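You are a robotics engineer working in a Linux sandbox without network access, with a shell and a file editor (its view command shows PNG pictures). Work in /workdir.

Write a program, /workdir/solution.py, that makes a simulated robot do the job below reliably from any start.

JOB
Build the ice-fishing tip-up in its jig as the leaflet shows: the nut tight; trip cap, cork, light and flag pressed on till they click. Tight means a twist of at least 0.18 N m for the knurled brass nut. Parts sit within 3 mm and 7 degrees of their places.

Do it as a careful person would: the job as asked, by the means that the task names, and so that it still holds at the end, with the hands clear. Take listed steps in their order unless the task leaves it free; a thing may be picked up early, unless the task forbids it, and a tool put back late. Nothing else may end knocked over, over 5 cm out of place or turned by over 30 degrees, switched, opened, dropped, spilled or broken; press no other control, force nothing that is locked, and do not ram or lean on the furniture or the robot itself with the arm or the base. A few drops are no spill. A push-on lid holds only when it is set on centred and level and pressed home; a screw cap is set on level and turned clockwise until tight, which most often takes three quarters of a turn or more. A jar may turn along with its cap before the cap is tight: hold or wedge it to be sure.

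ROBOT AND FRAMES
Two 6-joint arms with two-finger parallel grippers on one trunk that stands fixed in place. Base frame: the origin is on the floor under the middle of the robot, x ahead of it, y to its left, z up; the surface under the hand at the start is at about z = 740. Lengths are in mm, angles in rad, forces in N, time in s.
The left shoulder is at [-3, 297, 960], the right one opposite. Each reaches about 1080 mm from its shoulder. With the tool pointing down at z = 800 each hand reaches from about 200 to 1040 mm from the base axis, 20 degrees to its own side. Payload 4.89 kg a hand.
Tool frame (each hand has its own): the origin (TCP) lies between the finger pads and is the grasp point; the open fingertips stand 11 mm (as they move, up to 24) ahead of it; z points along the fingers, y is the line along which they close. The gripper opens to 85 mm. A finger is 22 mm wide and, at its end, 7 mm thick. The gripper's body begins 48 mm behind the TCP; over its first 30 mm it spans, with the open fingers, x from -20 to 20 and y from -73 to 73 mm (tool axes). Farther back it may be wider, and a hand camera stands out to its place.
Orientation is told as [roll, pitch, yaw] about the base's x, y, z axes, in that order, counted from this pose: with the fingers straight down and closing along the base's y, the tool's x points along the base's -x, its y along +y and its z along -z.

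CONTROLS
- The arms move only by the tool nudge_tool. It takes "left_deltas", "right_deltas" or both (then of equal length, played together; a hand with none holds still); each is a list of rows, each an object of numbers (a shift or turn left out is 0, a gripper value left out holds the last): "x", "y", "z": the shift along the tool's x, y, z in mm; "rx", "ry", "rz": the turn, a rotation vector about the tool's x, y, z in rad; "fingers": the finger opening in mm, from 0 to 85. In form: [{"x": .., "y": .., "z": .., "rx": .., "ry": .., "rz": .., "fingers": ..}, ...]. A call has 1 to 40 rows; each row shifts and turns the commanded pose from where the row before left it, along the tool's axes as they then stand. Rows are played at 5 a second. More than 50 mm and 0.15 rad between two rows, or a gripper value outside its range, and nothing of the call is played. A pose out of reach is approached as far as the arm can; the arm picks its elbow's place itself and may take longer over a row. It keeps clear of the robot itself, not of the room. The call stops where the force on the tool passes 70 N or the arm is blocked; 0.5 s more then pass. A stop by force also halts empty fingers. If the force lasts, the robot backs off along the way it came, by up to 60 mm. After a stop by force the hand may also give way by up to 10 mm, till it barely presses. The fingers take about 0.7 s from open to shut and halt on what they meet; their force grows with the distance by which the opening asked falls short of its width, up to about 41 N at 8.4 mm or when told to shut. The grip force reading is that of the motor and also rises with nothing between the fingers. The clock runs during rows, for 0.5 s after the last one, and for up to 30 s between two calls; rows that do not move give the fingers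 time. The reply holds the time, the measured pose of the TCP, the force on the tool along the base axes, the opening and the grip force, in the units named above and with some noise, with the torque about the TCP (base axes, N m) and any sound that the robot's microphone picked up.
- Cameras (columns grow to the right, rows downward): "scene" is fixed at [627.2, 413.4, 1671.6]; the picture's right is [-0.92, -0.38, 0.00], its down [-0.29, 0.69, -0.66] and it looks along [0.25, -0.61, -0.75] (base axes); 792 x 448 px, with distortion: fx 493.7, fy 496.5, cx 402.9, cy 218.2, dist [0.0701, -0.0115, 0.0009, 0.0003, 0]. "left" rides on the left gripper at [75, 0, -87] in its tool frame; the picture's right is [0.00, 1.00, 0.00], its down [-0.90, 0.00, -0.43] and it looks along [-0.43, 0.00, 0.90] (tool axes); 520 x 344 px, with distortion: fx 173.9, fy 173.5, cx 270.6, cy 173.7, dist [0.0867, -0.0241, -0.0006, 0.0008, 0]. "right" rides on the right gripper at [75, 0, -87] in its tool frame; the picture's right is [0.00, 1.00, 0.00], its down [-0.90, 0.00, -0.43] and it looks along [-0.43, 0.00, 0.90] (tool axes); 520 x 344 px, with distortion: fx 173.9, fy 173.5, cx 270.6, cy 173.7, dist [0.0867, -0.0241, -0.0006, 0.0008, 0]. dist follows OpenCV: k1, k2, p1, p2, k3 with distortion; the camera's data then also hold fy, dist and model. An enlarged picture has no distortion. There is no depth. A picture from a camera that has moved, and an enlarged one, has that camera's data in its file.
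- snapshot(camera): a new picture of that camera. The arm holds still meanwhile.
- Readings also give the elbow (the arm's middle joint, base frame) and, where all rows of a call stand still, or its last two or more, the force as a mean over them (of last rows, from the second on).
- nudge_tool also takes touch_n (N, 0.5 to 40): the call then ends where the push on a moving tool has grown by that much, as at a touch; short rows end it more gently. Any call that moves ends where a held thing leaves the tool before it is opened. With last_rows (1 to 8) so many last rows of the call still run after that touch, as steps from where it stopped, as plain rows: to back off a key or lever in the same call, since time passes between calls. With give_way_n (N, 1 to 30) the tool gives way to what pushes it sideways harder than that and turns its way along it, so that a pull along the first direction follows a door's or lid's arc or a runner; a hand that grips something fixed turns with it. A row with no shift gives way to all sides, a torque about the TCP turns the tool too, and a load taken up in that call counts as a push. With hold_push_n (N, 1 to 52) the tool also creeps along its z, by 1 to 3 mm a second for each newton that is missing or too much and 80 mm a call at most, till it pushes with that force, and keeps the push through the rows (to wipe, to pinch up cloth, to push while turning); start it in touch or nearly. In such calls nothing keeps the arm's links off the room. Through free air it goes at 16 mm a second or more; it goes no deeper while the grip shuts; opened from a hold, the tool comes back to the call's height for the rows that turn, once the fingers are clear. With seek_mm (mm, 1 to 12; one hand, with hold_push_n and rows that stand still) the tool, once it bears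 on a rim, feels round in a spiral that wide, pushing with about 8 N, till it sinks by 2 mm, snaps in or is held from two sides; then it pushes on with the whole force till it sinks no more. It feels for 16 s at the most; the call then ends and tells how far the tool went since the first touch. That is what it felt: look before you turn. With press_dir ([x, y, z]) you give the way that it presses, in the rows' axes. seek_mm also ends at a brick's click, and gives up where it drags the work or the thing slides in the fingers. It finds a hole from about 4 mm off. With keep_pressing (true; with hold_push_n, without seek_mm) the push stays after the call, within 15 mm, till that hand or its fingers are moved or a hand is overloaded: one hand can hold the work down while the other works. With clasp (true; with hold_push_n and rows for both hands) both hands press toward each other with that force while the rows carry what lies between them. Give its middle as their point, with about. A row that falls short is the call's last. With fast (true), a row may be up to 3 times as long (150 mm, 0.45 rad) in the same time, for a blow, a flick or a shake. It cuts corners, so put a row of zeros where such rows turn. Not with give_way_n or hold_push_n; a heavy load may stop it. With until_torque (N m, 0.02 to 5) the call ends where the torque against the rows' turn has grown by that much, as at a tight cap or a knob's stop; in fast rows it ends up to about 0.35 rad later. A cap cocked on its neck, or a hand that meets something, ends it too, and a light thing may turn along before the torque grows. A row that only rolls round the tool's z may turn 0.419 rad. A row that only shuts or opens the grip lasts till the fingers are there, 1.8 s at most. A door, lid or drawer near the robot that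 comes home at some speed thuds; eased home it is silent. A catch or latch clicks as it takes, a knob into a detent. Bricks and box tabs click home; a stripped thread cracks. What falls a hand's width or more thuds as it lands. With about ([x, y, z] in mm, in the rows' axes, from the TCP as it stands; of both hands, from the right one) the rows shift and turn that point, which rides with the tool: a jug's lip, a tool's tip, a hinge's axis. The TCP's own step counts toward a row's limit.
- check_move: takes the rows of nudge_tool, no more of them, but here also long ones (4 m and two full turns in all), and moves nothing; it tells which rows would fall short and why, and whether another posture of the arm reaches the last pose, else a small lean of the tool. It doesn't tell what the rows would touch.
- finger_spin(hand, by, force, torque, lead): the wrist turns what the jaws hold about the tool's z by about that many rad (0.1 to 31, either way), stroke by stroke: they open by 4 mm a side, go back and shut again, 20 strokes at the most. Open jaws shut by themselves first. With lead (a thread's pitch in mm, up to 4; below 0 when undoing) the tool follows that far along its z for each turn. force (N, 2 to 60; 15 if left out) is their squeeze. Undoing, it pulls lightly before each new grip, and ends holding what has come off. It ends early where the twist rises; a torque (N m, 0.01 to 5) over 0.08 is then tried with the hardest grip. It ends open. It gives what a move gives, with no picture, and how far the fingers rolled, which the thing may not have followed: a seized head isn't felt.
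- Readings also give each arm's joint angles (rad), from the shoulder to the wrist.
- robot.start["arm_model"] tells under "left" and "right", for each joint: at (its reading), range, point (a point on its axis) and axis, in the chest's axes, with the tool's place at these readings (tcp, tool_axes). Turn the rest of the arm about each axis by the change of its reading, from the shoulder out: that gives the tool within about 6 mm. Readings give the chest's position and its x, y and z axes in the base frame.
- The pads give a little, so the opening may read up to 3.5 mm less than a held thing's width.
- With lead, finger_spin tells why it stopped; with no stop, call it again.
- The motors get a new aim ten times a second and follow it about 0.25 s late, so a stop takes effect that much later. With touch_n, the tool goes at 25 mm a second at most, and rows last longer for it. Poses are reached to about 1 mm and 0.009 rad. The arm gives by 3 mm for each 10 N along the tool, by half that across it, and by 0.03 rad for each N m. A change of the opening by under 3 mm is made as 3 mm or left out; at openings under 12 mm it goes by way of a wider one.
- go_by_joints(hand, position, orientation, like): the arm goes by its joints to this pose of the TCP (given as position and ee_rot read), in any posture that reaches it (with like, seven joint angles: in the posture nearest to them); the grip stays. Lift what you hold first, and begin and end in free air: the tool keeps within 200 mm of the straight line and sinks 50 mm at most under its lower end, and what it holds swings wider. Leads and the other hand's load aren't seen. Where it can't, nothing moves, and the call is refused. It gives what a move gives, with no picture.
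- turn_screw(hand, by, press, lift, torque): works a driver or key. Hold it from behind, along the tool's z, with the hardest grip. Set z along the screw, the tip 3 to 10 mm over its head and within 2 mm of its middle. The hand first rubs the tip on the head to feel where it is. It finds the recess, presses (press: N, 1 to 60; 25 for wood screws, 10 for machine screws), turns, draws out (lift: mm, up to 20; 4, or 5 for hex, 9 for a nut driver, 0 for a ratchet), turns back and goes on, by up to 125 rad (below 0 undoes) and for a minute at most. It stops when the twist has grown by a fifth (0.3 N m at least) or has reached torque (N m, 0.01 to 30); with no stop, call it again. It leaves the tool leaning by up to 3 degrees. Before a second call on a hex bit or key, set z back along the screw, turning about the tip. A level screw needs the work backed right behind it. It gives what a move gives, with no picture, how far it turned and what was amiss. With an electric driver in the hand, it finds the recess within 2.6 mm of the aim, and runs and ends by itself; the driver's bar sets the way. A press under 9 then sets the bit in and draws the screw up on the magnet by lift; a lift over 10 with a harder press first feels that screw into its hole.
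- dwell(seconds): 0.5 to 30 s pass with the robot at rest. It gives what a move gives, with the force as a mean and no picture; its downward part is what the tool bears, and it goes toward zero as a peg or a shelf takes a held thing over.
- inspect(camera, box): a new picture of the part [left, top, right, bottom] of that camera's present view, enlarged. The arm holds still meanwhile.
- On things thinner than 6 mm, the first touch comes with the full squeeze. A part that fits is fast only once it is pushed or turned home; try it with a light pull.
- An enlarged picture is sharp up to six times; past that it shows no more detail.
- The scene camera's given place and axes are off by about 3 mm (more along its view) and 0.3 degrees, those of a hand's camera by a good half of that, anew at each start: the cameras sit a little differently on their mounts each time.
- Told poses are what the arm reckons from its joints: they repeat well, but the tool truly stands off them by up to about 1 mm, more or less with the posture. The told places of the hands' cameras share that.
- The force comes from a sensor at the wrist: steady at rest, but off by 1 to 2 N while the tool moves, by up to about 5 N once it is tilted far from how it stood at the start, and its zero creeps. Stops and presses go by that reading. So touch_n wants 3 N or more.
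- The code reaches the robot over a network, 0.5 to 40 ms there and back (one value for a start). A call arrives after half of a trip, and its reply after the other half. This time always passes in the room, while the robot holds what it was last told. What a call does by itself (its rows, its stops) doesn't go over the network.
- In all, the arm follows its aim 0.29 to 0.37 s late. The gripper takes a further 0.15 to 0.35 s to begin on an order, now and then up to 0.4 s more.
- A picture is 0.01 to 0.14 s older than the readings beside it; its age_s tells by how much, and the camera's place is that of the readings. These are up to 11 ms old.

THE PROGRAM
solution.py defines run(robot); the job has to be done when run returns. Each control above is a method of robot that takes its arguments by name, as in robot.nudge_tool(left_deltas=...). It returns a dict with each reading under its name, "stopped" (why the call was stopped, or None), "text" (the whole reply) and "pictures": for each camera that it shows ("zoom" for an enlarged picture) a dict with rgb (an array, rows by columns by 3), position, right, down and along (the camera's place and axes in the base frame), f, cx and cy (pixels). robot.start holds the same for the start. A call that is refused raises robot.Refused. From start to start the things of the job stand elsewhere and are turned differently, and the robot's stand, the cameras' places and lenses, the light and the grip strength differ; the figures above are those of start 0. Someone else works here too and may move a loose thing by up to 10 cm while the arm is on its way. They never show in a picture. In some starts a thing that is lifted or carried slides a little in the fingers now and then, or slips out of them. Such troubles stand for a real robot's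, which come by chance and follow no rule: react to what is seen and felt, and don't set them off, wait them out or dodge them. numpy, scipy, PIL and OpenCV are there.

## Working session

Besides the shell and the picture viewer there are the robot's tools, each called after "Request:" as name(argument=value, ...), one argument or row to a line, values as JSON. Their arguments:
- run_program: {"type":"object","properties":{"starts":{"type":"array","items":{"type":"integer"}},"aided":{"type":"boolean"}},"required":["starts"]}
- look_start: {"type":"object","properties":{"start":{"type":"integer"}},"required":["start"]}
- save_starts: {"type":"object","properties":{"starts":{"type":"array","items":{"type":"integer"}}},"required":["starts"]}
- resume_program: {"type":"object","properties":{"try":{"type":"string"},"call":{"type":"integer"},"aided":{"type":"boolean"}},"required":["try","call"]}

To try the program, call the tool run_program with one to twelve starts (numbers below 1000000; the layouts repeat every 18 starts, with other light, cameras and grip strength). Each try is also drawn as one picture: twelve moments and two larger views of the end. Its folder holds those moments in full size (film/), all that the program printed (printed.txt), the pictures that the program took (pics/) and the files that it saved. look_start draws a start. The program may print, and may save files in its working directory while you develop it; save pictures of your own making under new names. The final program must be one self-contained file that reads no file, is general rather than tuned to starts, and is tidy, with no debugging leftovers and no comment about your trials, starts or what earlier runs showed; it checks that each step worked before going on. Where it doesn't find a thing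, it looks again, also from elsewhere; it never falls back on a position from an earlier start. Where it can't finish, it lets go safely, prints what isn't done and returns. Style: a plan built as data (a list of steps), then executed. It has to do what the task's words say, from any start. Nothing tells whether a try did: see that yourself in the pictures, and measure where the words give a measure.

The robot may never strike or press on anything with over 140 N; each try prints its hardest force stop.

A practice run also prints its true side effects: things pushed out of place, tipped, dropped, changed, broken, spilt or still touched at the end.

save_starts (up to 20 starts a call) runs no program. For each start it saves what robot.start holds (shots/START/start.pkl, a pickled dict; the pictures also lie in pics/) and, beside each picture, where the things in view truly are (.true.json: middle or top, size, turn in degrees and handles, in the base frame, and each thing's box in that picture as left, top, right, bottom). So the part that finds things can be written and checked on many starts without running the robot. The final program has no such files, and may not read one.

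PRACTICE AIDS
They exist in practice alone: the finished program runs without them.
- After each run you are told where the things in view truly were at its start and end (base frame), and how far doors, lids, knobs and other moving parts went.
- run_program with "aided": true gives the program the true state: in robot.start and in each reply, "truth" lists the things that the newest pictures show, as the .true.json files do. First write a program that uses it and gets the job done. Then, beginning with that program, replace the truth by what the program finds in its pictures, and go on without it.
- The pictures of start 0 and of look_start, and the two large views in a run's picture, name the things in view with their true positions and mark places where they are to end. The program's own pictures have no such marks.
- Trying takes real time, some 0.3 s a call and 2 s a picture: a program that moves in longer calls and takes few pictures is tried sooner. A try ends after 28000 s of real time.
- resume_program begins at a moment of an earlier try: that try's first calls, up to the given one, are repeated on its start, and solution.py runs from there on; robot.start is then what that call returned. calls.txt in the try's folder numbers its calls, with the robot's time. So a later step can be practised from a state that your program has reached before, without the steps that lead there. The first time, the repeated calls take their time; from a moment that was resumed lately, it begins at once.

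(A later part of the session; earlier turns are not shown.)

Request:
run_program(
  starts=[45,46,47,48,49,50,51,52,53],
  aided=true,
)

```text
start 45: the program ran to its end; ended at 118 s after 91 calls; force stops 0; side effects: none; picture: runs/009_start45/film.png
truly, at the start (base frame, mm): spool shaft middle [910.0, -460.0, 824.0], turned -90.0 degrees; line spool middle [792.0, -639.0, 758.0], turned -168.0 degrees; red drag washer middle [870.0, 10.0, 756.0], turned -90.0 degrees; black guide tube middle [787.0, -458.0, 758.0], turned 163.0 degrees; pale cross stick middle [759.0, 148.0, 750.0], turned 64.0 degrees; orange flag stick middle [757.0, -140.0, 750.0], turned -101.0 degrees; steel top washer middle [870.0, 65.0, 756.0], turned -90.0 degrees; knurled brass nut middle [701.0, -408.0, 747.0], turned -134.0 degrees; black trip cap middle [851.0, -476.0, 749.0], turned -76.0 degrees; red signal flag middle [889.0, -700.0, 746.0], turned -6.0 degrees; green strike light middle [797.0, -356.0, 749.0], turned 162.0 degrees; hook cork middle [986.0, -640.0, 749.0], turned -176.0 degrees
truly, at the end (base frame, mm): spool shaft middle [910.0, -460.0, 824.0], turned -90.0 degrees; line spool middle [792.0, -639.0, 758.0], turned -168.0 degrees; red drag washer middle [870.0, 10.0, 756.0], turned -90.0 degrees; black guide tube middle [787.0, -458.0, 758.0], turned 163.0 degrees; pale cross stick middle [759.0, 148.0, 750.0], turned 64.0 degrees; orange flag stick middle [757.0, -140.0, 750.0], turned -101.0 degrees; steel top washer middle [870.0, 65.0, 756.0], turned -90.0 degrees; knurled brass nut middle [701.0, -408.0, 747.0], turned -134.0 degrees; black trip cap middle [851.0, -476.0, 749.0], turned -76.0 degrees; red signal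 flag middle [889.0, -700.0, 746.0], turned -6.0 degrees; green strike light middle [797.0, -356.0, 749.0], turned 162.0 degrees; hook cork middle [986.0, -640.0, 749.0], turned -176.0 degrees; tin of beeswax middle [690.0, -850.0, 737.0], turned 0.0 degrees; checker middle [823.0, -927.0, 730.0], turned 0.0 degrees; checker middle [775.0, -975.0, 730.0], turned 0.0 degrees; checker middle [875.0, -975.0, 730.0], turned 0.0 degrees
[-0.473 -0.229  1.882  1.655  1.57  -0.473] [-0.473 -0.229  0.     1.881  1.655  1.571 -0.473] 0.0

start 46: the program ran to its end; ended at 110 s after 91 calls; force stops 0; side effects: none; picture: runs/009_start46/film.png
truly, at the start (base frame, mm): spool shaft middle [910.0, -460.0, 824.0], turned -90.0 degrees; line spool middle [739.0, -193.0, 758.0], turned -77.0 degrees; red drag washer middle [870.0, 10.0, 756.0], turned -90.0 degrees; black guide tube middle [714.0, -412.0, 758.0], turned -100.0 degrees; pale cross stick middle [673.0, 53.0, 750.0], turned 96.0 degrees; orange flag stick middle [790.0, 139.0, 750.0], turned 95.0 degrees; steel top washer middle [870.0, 65.0, 756.0], turned -90.0 degrees; knurled brass nut middle [758.0, -345.0, 747.0], turned -125.0 degrees; black trip cap middle [814.0, -360.0, 749.0], turned 82.0 degrees; red signal flag middle [1006.0, -545.0, 748.0], turned 92.0 degrees; green strike light middle [791.0, -671.0, 749.0], turned -22.0 degrees; hook cork middle [932.0, -354.0, 749.0], turned -102.0 degrees
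truly, at the end (base frame, mm): spool shaft middle [910.0, -460.0, 824.0], turned -90.0 degrees; line spool middle [739.0, -193.0, 758.0], turned -77.0 degrees; red drag washer middle [870.0, 10.0, 756.0], turned -90.0 degrees; black guide tube middle [714.0, -412.0, 758.0], turned -100.0 degrees; pale cross stick middle [673.0, 53.0, 750.0], turned 96.0 degrees; orange flag stick middle [790.0, 139.0, 750.0], turned 95.0 degrees; steel top washer middle [870.0, 65.0, 756.0], turned -90.0 degrees; knurled brass nut middle [758.0, -345.0, 747.0], turned -125.0 degrees; black trip cap middle [814.0, -360.0, 749.0], turned 82.0 degrees; red signal flag middle [1006.0, -545.0, 748.0], turned 92.0 degrees; green strike light middle [791.0, -671.0, 749.0], turned -22.0 degrees; hook cork middle [932.0, -354.0, 749.0], turned -102.0 degrees; tin of beeswax middle [690.0, -850.0, 737.0], turned 0.0 degrees; checker middle [823.0, -927.0, 730.0], turned 0.0 degrees; checker middle [775.0, -975.0, 730.0], turned 0.0 degrees; checker middle [875.0, -975.0, 730.0], turned 0.0 degrees
[-0.572 -0.234  1.87   1.637  1.572 -0.572] [-0.572 -0.234  0.     1.869  1.637  1.573 -0.572] 0.0

start 47: the program ran to its end; ended at 100 s after 83 calls; force stops 0; side effects: none; picture: runs/009_start47/film.png
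truly, at the start (base frame, mm): spool shaft middle [910.0, -560.0, 824.0], turned -90.0 degrees; line spool middle [771.0, -512.0, 758.0], turned -163.0 degrees; red drag washer middle [870.0, -90.0, 756.0], turned -90.0 degrees; black guide tube middle [678.0, -545.0, 758.0], turned 133.0 degrees; pale cross stick middle [703.0, -90.0, 750.0], turned -64.0 degrees; orange flag stick middle [941.0, -30.0, 750.0], turned 93.0 degrees; steel top washer middle [870.0, -35.0, 756.0], turned -90.0 degrees; knurled brass nut middle [714.0, -591.0, 747.0], turned 175.0 degrees; black trip cap middle [782.0, -270.0, 749.0], turned -45.0 degrees; red signal flag middle [841.0, -494.0, 746.0], turned -138.0 degrees; green strike light middle [751.0, -378.0, 749.0], turned -80.0 degrees; hook cork middle [689.0, -478.0, 749.0], turned -80.0 degrees
truly, at the end (base frame, mm): spool shaft middle [910.0, -560.0, 824.0], turned -90.0 degrees; line spool middle [771.0, -512.0, 758.0], turned -163.0 degrees; red drag washer middle [870.0, -90.0, 756.0], turned -90.0 degrees; black guide tube middle [678.0, -545.0, 758.0], turned 133.0 degrees; pale cross stick middle [703.0, -90.0, 750.0], turned -64.0 degrees; orange flag stick middle [941.0, -30.0, 750.0], turned 93.0 degrees; steel top washer middle [870.0, -35.0, 756.0], turned -90.0 degrees; knurled brass nut middle [714.0, -591.0, 747.0], turned 175.0 degrees; black trip cap middle [782.0, -270.0, 749.0], turned -45.0 degrees; red signal flag middle [841.0, -494.0, 746.0], turned -138.0 degrees; green strike light middle [751.0, -378.0, 749.0], turned -80.0 degrees; hook cork middle [689.0, -478.0, 749.0], turned -80.0 degrees
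[-0.533 -0.462  2.056  1.594  1.571 -0.533] [-0.532 -0.463  0.     2.056  1.593  1.571 -0.532] 0.0

start 48: the program ran to its end; ended at 115 s after 91 calls; force stops 0; side effects: none; picture: runs/009_start48/film.png
truly, at the start (base frame, mm): spool shaft middle [910.0, -460.0, 824.0], turned -90.0 degrees; line spool middle [858.0, -679.0, 758.0], turned -139.0 degrees; red drag washer middle [870.0, 10.0, 756.0], turned -90.0 degrees; black guide tube middle [694.0, -262.0, 758.0], turned 168.0 degrees; pale cross stick middle [654.0, 31.0, 750.0], turned -101.0 degrees; orange flag stick middle [759.0, -158.0, 750.0], turned -95.0 degrees; steel top washer middle [870.0, 65.0, 756.0], turned -90.0 degrees; knurled brass nut middle [710.0, -460.0, 747.0], turned 125.0 degrees; black trip cap middle [968.0, -371.0, 749.0], turned -58.0 degrees; red signal flag middle [959.0, -592.0, 746.0], turned 167.0 degrees; green strike light middle [879.0, -322.0, 754.0], turned -5.0 degrees; hook cork middle [874.0, -596.0, 749.0], turned -165.0 degrees
truly, at the end (base frame, mm): spool shaft middle [910.0, -460.0, 824.0], turned -90.0 degrees; line spool middle [858.0, -679.0, 758.0], turned -139.0 degrees; red drag washer middle [870.0, 10.0, 756.0], turned -90.0 degrees; black guide tube middle [694.0, -262.0, 758.0], turned 168.0 degrees; pale cross stick middle [654.0, 31.0, 750.0], turned -101.0 degrees; orange flag stick middle [759.0, -158.0, 750.0], turned -95.0 degrees; steel top washer middle [870.0, 65.0, 756.0], turned -90.0 degrees; knurled brass nut middle [710.0, -460.0, 747.0], turned 125.0 degrees; black trip cap middle [968.0, -371.0, 749.0], turned -58.0 degrees; red signal flag middle [959.0, -592.0, 746.0], turned 167.0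 degrees; green strike light middle [879.0, -322.0, 754.0], turned -5.0 degrees; hook cork middle [874.0, -596.0, 749.0], turned -165.0 degrees; tin of beeswax middle [690.0, -850.0, 737.0], turned 0.0 degrees; checker middle [823.0, -927.0, 730.0], turned 0.0 degrees; checker middle [775.0, -975.0, 730.0], turned 0.0 degrees; checker middle [875.0, -975.0, 730.0], turned 0.0 degrees
[-0.543 -0.033  1.891  1.86   1.57  -0.543] [-0.543 -0.031  0.     1.89   1.861  1.571 -0.543] 0.0

start 49: the program ran to its end; ended at 109 s after 91 calls; force stops 0; side effects: none; picture: runs/009_start49/film.png
truly, at the start (base frame, mm): spool shaft middle [910.0, -460.0, 824.0], turned -90.0 degrees; line spool middle [750.0, -497.0, 758.0], turned 88.0 degrees; red drag washer middle [870.0, 10.0, 756.0], turned -90.0 degrees; black guide tube middle [751.0, -343.0, 758.0], turned 116.0 degrees; pale cross stick middle [712.0, 28.0, 750.0], turned -88.0 degrees; orange flag stick middle [798.0, 70.0, 750.0], turned 105.0 degrees; steel top washer middle [870.0, 65.0, 756.0], turned -90.0 degrees; knurled brass nut middle [836.0, -561.0, 747.0], turned 122.0 degrees; black trip cap middle [826.0, -670.0, 749.0], turned 141.0 degrees; red signal flag middle [810.0, -333.0, 749.0], turned -92.0 degrees; green strike light middle [959.0, -506.0, 749.0], turned -64.0 degrees; hook cork middle [822.0, -615.0, 749.0], turned -54.0 degrees
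truly, at the end (base frame, mm): spool shaft middle [910.0, -460.0, 824.0], turned -90.0 degrees; line spool middle [750.0, -497.0, 758.0], turned 88.0 degrees; red drag washer middle [870.0, 10.0, 756.0], turned -90.0 degrees; black guide tube middle [751.0, -343.0, 758.0], turned 116.0 degrees; pale cross stick middle [712.0, 28.0, 750.0], turned -88.0 degrees; orange flag stick middle [798.0, 70.0, 750.0], turned 105.0 degrees; steel top washer middle [870.0, 65.0, 756.0], turned -90.0 degrees; knurled brass nut middle [836.0, -561.0, 747.0], turned 122.0 degrees; black trip cap middle [826.0, -670.0, 749.0], turned 141.0 degrees; red signal flag middle [810.0, -333.0, 749.0], turned -92.0 degrees; green strike light middle [959.0, -506.0, 749.0], turned -64.0 degrees; hook cork middle [822.0, -615.0, 749.0], turned -54.0 degrees; tin of beeswax middle [690.0, -850.0, 737.0], turned 0.0 degrees; checker middle [823.0, -927.0, 730.0], turned 0.0 degrees; checker middle [775.0, -975.0, 730.0], turned 0.0 degrees; checker middle [875.0, -975.0, 730.0], turned 0.0 degrees
[-0.329 -0.305  1.957  1.653  1.571 -0.327] [-0.33  -0.305  0.     1.957  1.653  1.571 -0.328] 0.0

start 50: the program ran to its end; ended at 104 s after 83 calls; force stops 0; side effects: none; picture: runs/009_start50/film.png
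truly, at the start (base frame, mm): spool shaft middle [910.0, -560.0, 824.0], turned -90.0 degrees; line spool middle [811.0, -600.0, 758.0], turned -5.0 degrees; red drag washer middle [870.0, -90.0, 756.0], turned -90.0 degrees; black guide tube middle [650.0, -544.0, 758.0], turned -85.0 degrees; pale cross stick middle [719.0, -113.0, 750.0], turned -120.0 degrees; orange flag stick middle [1030.0, -189.0, 750.0], turned 88.0 degrees; steel top washer middle [870.0, -35.0, 756.0], turned -90.0 degrees; knurled brass nut middle [967.0, -666.0, 747.0], turned -168.0 degrees; black trip cap middle [674.0, -614.0, 749.0], turned -162.0 degrees; red signal flag middle [827.0, -438.0, 748.0], turned 9.0 degrees; green strike light middle [950.0, -557.0, 749.0], turned 57.0 degrees; hook cork middle [843.0, -493.0, 749.0], turned -107.0 degrees
truly, at the end (base frame, mm): spool shaft middle [910.0, -560.0, 824.0], turned -90.0 degrees; line spool middle [811.0, -600.0, 758.0], turned -5.0 degrees; red drag washer middle [870.0, -90.0, 756.0], turned -90.0 degrees; black guide tube middle [650.0, -544.0, 758.0], turned -85.0 degrees; pale cross stick middle [719.0, -113.0, 750.0], turned -120.0 degrees; orange flag stick middle [1030.0, -189.0, 750.0], turned 88.0 degrees; steel top washer middle [870.0, -35.0, 756.0], turned -90.0 degrees; knurled brass nut middle [967.0, -666.0, 747.0], turned -168.0 degrees; black trip cap middle [674.0, -614.0, 749.0], turned -162.0 degrees; red signal flag middle [827.0, -438.0, 748.0], turned 9.0 degrees; green strike light middle [950.0, -557.0, 749.0], turned 57.0 degrees; hook cork middle [843.0, -493.0, 749.0], turned -107.0 degrees; carburetor leaflet middle [1131.0, -575.0, 873.0], turned 90.0 degrees
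[-0.518 -0.36   2.052  1.692  1.571 -0.518] [-0.518 -0.36   0.     2.053  1.693  1.571 -0.518] 0.0

start 51: the program ran to its end; ended at 116 s after 91 calls; force stops 0; side effects: none; picture: runs/009_start51/film.png
truly, at the start (base frame, mm): spool shaft middle [910.0, -460.0, 824.0], turned -90.0 degrees; line spool middle [976.0, -315.0, 758.0], turned 3.0 degrees; red drag washer middle [870.0, 10.0, 756.0], turned -90.0 degrees; black guide tube middle [826.0, -471.0, 758.0], turned 157.0 degrees; pale cross stick middle [734.0, -221.0, 750.0], turned -84.0 degrees; orange flag stick middle [798.0, 50.0, 750.0], turned 89.0 degrees; steel top washer middle [870.0, 65.0, 756.0], turned -90.0 degrees; knurled brass nut middle [1001.0, -597.0, 747.0], turned 61.0 degrees; black trip cap middle [656.0, -151.0, 749.0], turned 21.0 degrees; red signal flag middle [978.0, -624.0, 746.0], turned -9.0 degrees; green strike light middle [951.0, -509.0, 749.0], turned 39.0 degrees; hook cork middle [839.0, -531.0, 749.0], turned -165.0 degrees
truly, at the end (base frame, mm): spool shaft middle [910.0, -460.0, 824.0], turned -90.0 degrees; line spool middle [976.0, -315.0, 758.0], turned 3.0 degrees; red drag washer middle [870.0, 10.0, 756.0], turned -90.0 degrees; black guide tube middle [826.0, -471.0, 758.0], turned 157.0 degrees; pale cross stick middle [734.0, -221.0, 750.0], turned -84.0 degrees; orange flag stick middle [798.0, 50.0, 750.0], turned 89.0 degrees; steel top washer middle [870.0, 65.0, 756.0], turned -90.0 degrees; knurled brass nut middle [1001.0, -597.0, 747.0], turned 61.0 degrees; black trip cap middle [656.0, -151.0, 749.0], turned 21.0 degrees; red signal flag middle [978.0, -624.0, 746.0], turned -9.0 degrees; green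 strike light middle [951.0, -509.0, 749.0], turned 39.0 degrees; hook cork middle [839.0, -531.0, 749.0], turned -165.0 degrees; tin of beeswax middle [690.0, -850.0, 737.0], turned 0.0 degrees; checker middle [823.0, -927.0, 730.0], turned 0.0 degrees; checker middle [775.0, -975.0, 730.0], turned 0.0 degrees; checker middle [875.0, -975.0, 730.0], turned 0.0 degrees
[-0.357 -0.167  1.735  1.568  1.571 -0.355] [-0.358 -0.168  0.     1.735  1.567  1.571 -0.354] 0.0

start 52: the program ran to its end; ended at 104 s after 87 calls; force stops 0; side effects: none; picture: runs/009_start52/film.png
truly, at the start (base frame, mm): spool shaft middle [910.0, -510.0, 824.0], turned -90.0 degrees; line spool middle [836.0, -740.0, 758.0], turned -91.0 degrees; red drag washer middle [870.0, -40.0, 756.0], turned -90.0 degrees; black guide tube middle [811.0, -507.0, 758.0], turned -57.0 degrees; pale cross stick middle [683.0, -171.0, 750.0], turned 108.0 degrees; orange flag stick middle [800.0, -250.0, 750.0], turned 104.0 degrees; steel top washer middle [870.0, 17.0, 756.0], turned -86.0 degrees; knurled brass nut middle [673.0, -359.0, 747.0], turned -95.0 degrees; black trip cap middle [670.0, -506.0, 749.0], turned 76.0 degrees; red signal flag middle [823.0, -400.0, 748.0], turned 78.0 degrees; green strike light middle [807.0, -449.0, 749.0], turned -7.0 degrees; hook cork middle [852.0, -574.0, 749.0], turned -66.0 degrees
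truly, at the end (base frame, mm): spool shaft middle [910.0, -510.0, 824.0], turned -90.0 degrees; line spool middle [836.0, -740.0, 758.0], turned -91.0 degrees; red drag washer middle [870.0, -40.0, 756.0], turned -90.0 degrees; black guide tube middle [811.0, -507.0, 758.0], turned -57.0 degrees; pale cross stick middle [683.0, -171.0, 750.0], turned 108.0 degrees; orange flag stick middle [800.0, -250.0, 750.0], turned 104.0 degrees; steel top washer middle [870.0, 17.0, 756.0], turned -86.0 degrees; knurled brass nut middle [673.0, -359.0, 747.0], turned -95.0 degrees; black trip cap middle [670.0, -506.0, 749.0], turned 76.0 degrees; red signal flag middle [823.0, -400.0, 748.0], turned 78.0 degrees; green strike light middle [807.0, -449.0, 749.0], turned -7.0 degrees; hook cork middle [852.0, -574.0, 749.0], turned -66.0 degrees; tin of beeswax middle [690.0, -900.0, 737.0], turned 0.0 degrees; checker middle [775.0, -1025.0, 730.0], turned 0.0 degrees; checker middle [823.0, -977.0, 730.0], turned 0.0 degrees; checker middle [827.0, -1075.0, 730.0], turned 0.0 degrees
[-0.55  -0.2    1.77   1.57   1.573 -0.551] [-0.55  -0.201  0.     1.772  1.573  1.573 -0.552] 0.0

start 53: the program ran to its end; ended at 111 s after 87 calls; force stops 0; side effects: none; picture: runs/009_start53/film.png
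truly, at the start (base frame, mm): spool shaft middle [910.0, -510.0, 824.0], turned -90.0 degrees; line spool middle [960.0, -757.0, 758.0], turned 70.0 degrees; red drag washer middle [870.0, -40.0, 756.0], turned -90.0 degrees; black guide tube middle [808.0, -693.0, 758.0], turned -148.0 degrees; pale cross stick middle [751.0, -155.0, 750.0], turned 107.0 degrees; orange flag stick middle [649.0, -145.0, 750.0], turned 97.0 degrees; steel top washer middle [870.0, 11.0, 756.0], turned -93.0 degrees; knurled brass nut middle [972.0, -573.0, 747.0], turned 73.0 degrees; black trip cap middle [827.0, -506.0, 749.0], turned -102.0 degrees; red signal flag middle [723.0, -618.0, 746.0], turned 33.0 degrees; green strike light middle [799.0, -593.0, 749.0], turned -19.0 degrees; hook cork middle [800.0, -306.0, 749.0], turned 40.0 degrees
truly, at the end (base frame, mm): spool shaft middle [910.0, -510.0, 824.0], turned -90.0 degrees; line spool middle [960.0, -757.0, 758.0], turned 70.0 degrees; red drag washer middle [870.0, -40.0, 756.0], turned -90.0 degrees; black guide tube middle [808.0, -693.0, 758.0], turned -148.0 degrees; pale cross stick middle [751.0, -155.0, 750.0], turned 107.0 degrees; orange flag stick middle [649.0, -145.0, 750.0], turned 97.0 degrees; steel top washer middle [870.0, 11.0, 756.0], turned -93.0 degrees; knurled brass nut middle [972.0, -573.0, 747.0], turned 73.0 degrees; black trip cap middle [827.0, -506.0, 749.0], turned -102.0 degrees; red signal flag middle [723.0, -618.0, 746.0], turned 33.0 degrees; green strike light middle [799.0, -593.0, 749.0], turned -19.0 degrees; hook cork middle [800.0, -306.0, 749.0], turned 40.0 degrees; tin of beeswax middle [690.0, -900.0, 737.0], turned 0.0 degrees; checker middle [775.0, -1025.0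, 730.0], turned 0.0 degrees; checker middle [823.0, -977.0, 730.0], turned 0.0 degrees; checker middle [827.0, -1075.0, 730.0], turned 0.0 degrees
[-0.664 -0.432  1.95   1.519  1.572 -0.664] [-0.665 -0.433  0.     1.95   1.518  1.573 -0.667] 0.0
```

```bash
cd /workdir && cat > tools/sheet.py <<'E'
import pickle,sys,numpy as np,cv2
def sheet(ims,cols,out,scale=1.0):
    h=max(i.shape[0] for i in ims); w=max(i.shape[1] for i in ims)
    rows=(len(ims)+cols-1)//cols
    S=np.zeros((rows*h,cols*w,3),np.uint8)
    for k,i in enumerate(ims):
        S[k//cols*h:k//cols*h+i.shape[0],k%cols*w:k%cols*w+i.shape[1]]=i
    if scale!=1: S=cv2.resize(S,None,fx=scale,fy=scale,interpolation=cv2.INTER_AREA)
    cv2.imwrite(out,S[...,::-1])
if __name__=='__main__':
    d=pickle.load(open(sys.argv[1],'rb'))
    tags=sys.argv[2].split(',')
    ims=[e['pic']['rgb'] for e in d['data'] if e['tag'] in tags or (tags==['parts'] and e['tag'] not in('survey','wide','jig'))]
    sheet(ims,int(sys.argv[3]),'/tmp/s.png',float(sys.argv[4]) if len(sys.argv)>4 else 1)
E
python tools/sheet.py runs/008_start36/data.pkl survey,wide 3
```

```text
(no output)
```

View /tmp/s.png

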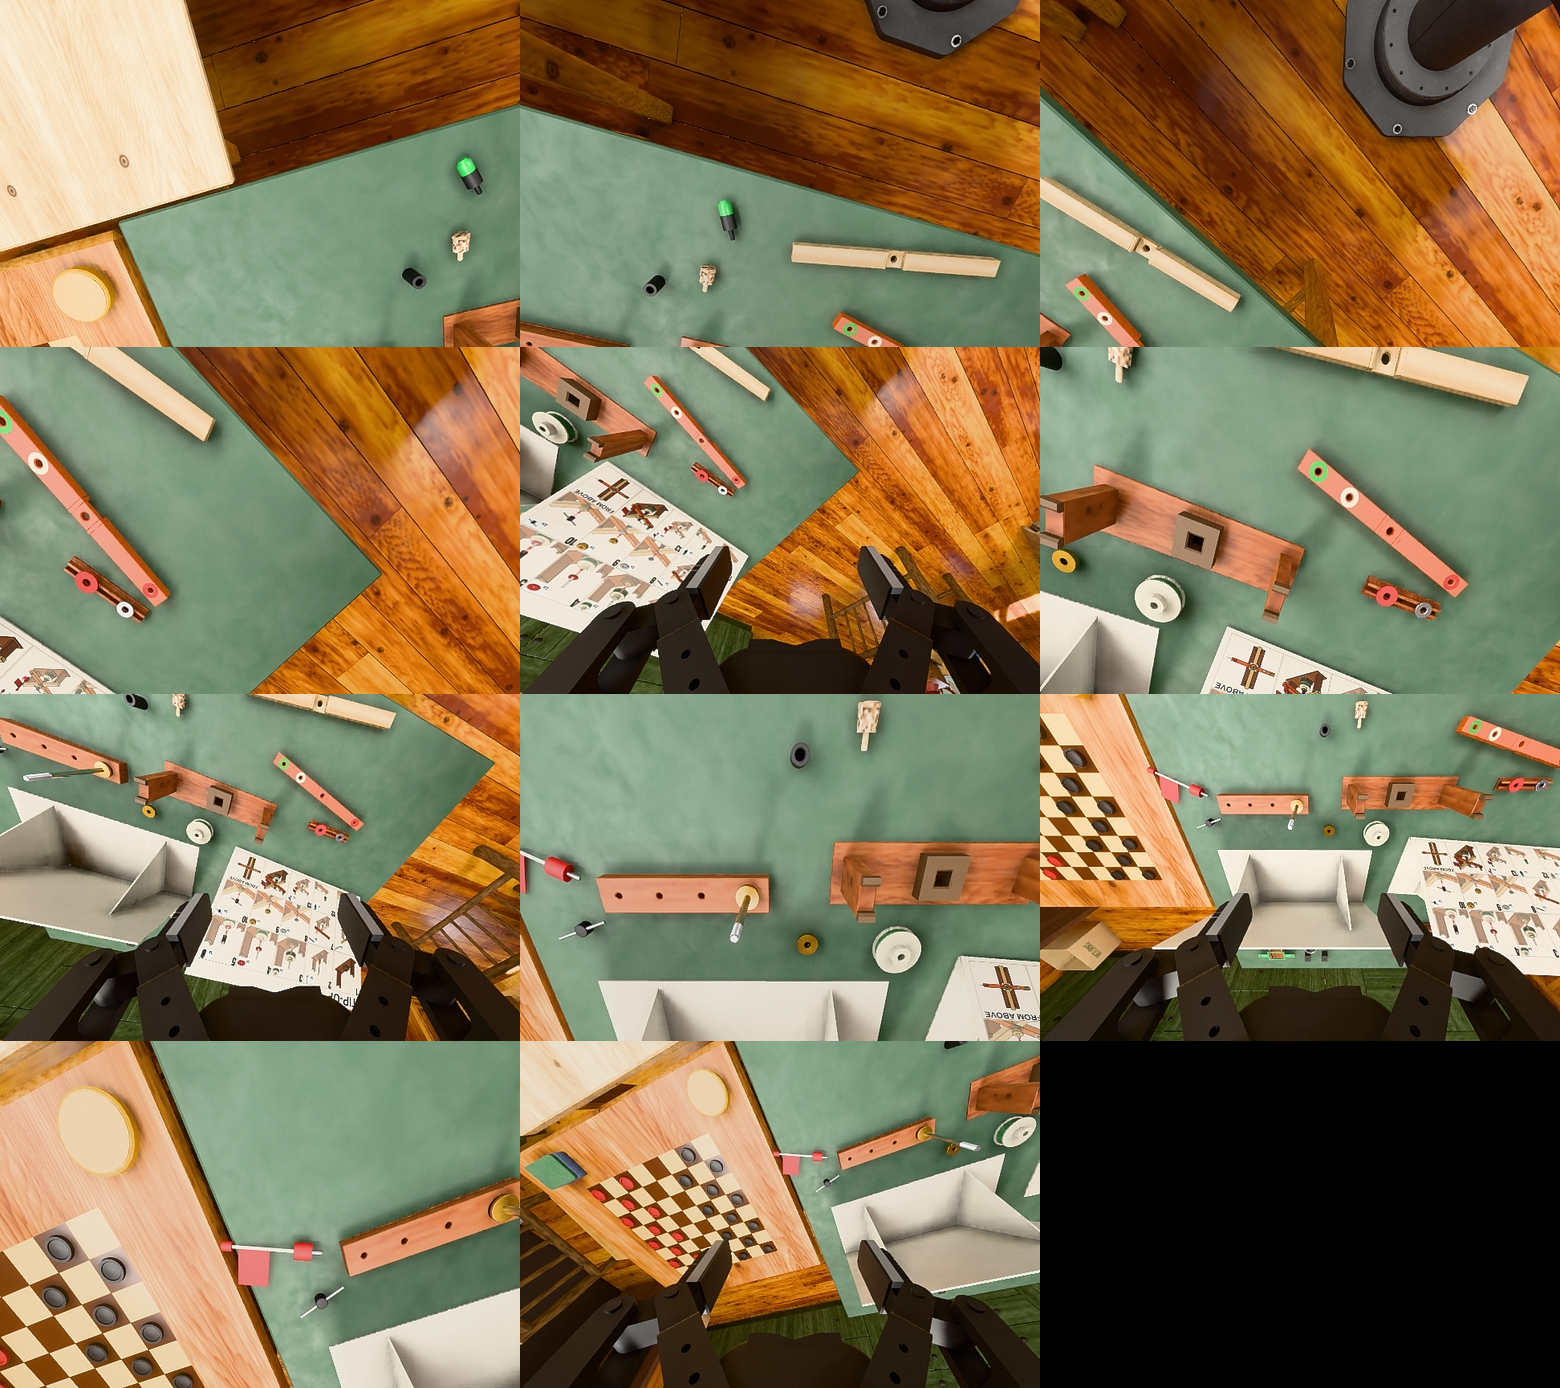

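```bash
cd /workdir && ls pics pics/* | head -30; cat tools/leaf.py; ls /tmp/*.png; python - <<'E'
import pickle
d=pickle.load(open('runs/008_start36/data.pkl','rb'))
for n,t in d['truth'].items(): print(t)
print(d['jig'])
E
```

```text
pics/a.png
pics/all0.png
pics/all1.png
pics/all2.png
pics/b.png
pics/c.png
pics/d.png
pics/leaf.png
pics/leaf_full.png

pics:
a.png
all0.png
all1.png
all2.png
b.png
c.png
d.png
g
leaf.png
leaf_full.png

pics/g:
00_wide.png
01_survey.png
02_survey.png
03_survey.png
04_survey.png
05_survey.png
06_survey.png
import json,glob,numpy as np,cv2
from PIL import Image
fs=sorted(glob.glob('runs/003_start16/pics/*zoom.png'))
F=579.4*6
W=np.zeros((2600,2800,3),np.uint8)
for f in fs[:15]:
    j=json.load(open(f[:-3]+'json')); im=np.array(Image.open(f).convert('RGB'))
    s=F/j['f']
    M=np.array([[s,0,2300-s*j['cx']],[0,s,1100-s*j['cy']]])
    w=cv2.warpAffine(im,M,(2800,2600)); m=cv2.warpAffine(np.ones(im.shape[:2],np.uint8),M,(2800,2600),flags=cv2.INTER_NEAREST)
    m=cv2.erode(m,np.ones((5,5)))>0
    W[m]=w[m]
Image.fromarray(W).save('pics/leaf_full.png')
Image.fromarray(W).resize((1400,1300)).save('pics/a.png')
W=Image.new('RGB',(792*2,448*3))
for i,f in enumerate(fs[15:21]): W.paste(Image.open(f),((i%2)*792,(i//2)*448))
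W.save('pics/b.png')
W=Image.new('RGB',(792*2,448*2))
for i,f in enumerate(fs[21:]): W.paste(Image.open(f),((i%2)*792,(i//2)*448))
W.save('pics/c.png')
/tmp/s.png
{'name': 'spool shaft', 'centre': [910.0, -460.0, 824.0], 'size': [28.0, 28.0, 159.0], 'yaw': -90.0, 'tilt': 0, 'foot_top_z': [745.0, 904.0]}
{'name': 'line spool', 'centre': [983.0, -267.0, 758.0], 'size': [58.0, 58.0, 36.0], 'yaw': -64.0, 'tilt': 0, 'foot_top_z': [740.0, 776.0]}
{'name': 'red drag washer', 'centre': [870.0, 10.0, 756.0], 'size': [28.0, 28.0, 4.0], 'yaw': -90.0, 'tilt': 0, 'foot_top_z': [754.0, 758.0]}
{'name': 'black guide tube', 'centre': [778.0, -403.0, 758.0], 'size': [18.0, 18.0, 36.0], 'yaw': -75.0, 'tilt': 0, 'foot_top_z': [740.0, 776.0]}
{'name': 'pale cross stick', 'centre': [664.0, -103.0, 750.0], 'size': [270.0, 22.0, 20.0], 'yaw': 100.0, 'tilt': 0, 'foot_top_z': [740.0, 760.0]}
{'name': 'orange flag stick', 'centre': [798.0, -26.0, 750.0], 'size': [250.0, 22.0, 20.0], 'yaw': 76.0, 'tilt': 0, 'foot_top_z': [740.0, 760.0]}
{'name': 'steel top washer', 'centre': [870.0, 65.0, 756.0], 'size': [22.0, 22.0, 4.0], 'yaw': -90.0, 'tilt': 0, 'foot_top_z': [754.0, 758.0]}
{'name': 'knurled brass nut', 'centre': [976.0, -386.0, 747.0], 'size': [28.0, 28.0, 14.0], 'yaw': -80.0, 'tilt': 0, 'foot_top_z': [740.0, 754.0]}
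{'name': 'black trip cap', 'centre': [956.0, -677.0, 749.0], 'size': [68.0, 16.0, 18.0], 'yaw': 109.0, 'tilt': 0, 'foot_top_z': [740.0, 758.0]}
{'name': 'red signal flag', 'centre': [886.0, -724.0, 746.0], 'size': [61.0, 21.0, 128.0], 'yaw': -23.0, 'tilt': 96, 'foot_top_z': [726.0, 765.0]}
{'name': 'green strike light', 'centre': [672.0, -324.0, 749.0], 'size': [18.0, 18.0, 49.0], 'yaw': -155.0, 'tilt': 91, 'foot_top_z': [740.0, 758.0]}
{'name': 'hook cork', 'centre': [755.0, -338.0, 749.0], 'size': [21.0, 21.0, 36.0], 'yaw': 11.0, 'tilt': 86, 'foot_top_z': [738.0, 761.0]}
{'name': 'tip-up leaflet', 'centre': [1107.0, 27.0, 873.0], 'size': [420.0, 193.0, 265.0], 'yaw': -95.0, 'tilt': 0, 'foot_top_z': [740.0, 1005.0]}
{'name': 'carburetor leaflet', 'centre': [1131.0, -475.0, 873.0], 'size': [420.0, 193.0, 265.0], 'yaw': 90.0, 'tilt': 0, 'foot_top_z': [740.0, 1005.0]}
{'name': 'tin of beeswax', 'centre': [690.0, -850.0, 737.0], 'size': [80.0, 80.0, 24.0], 'yaw': 0.0, 'tilt': 0, 'foot_top_z': [725.0, 749.0]}
{'name': 'checker', 'centre': [775.0, -975.0, 730.0], 'size': [35.0, 35.0, 10.0], 'yaw': 0.0, 'tilt': 0, 'foot_top_z': [725.0, 735.0]}
[[   1.    0.    0.  890.]
 [   0.    1.    0. -235.]
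 [   0.    0.    1.  740.]
 [   0.    0.    0.    1.]]
```

```bash
cd /workdir && python tools/sheet.py runs/008_start36/data.pkl parts 4 0.8
```

```text
(no output)
```

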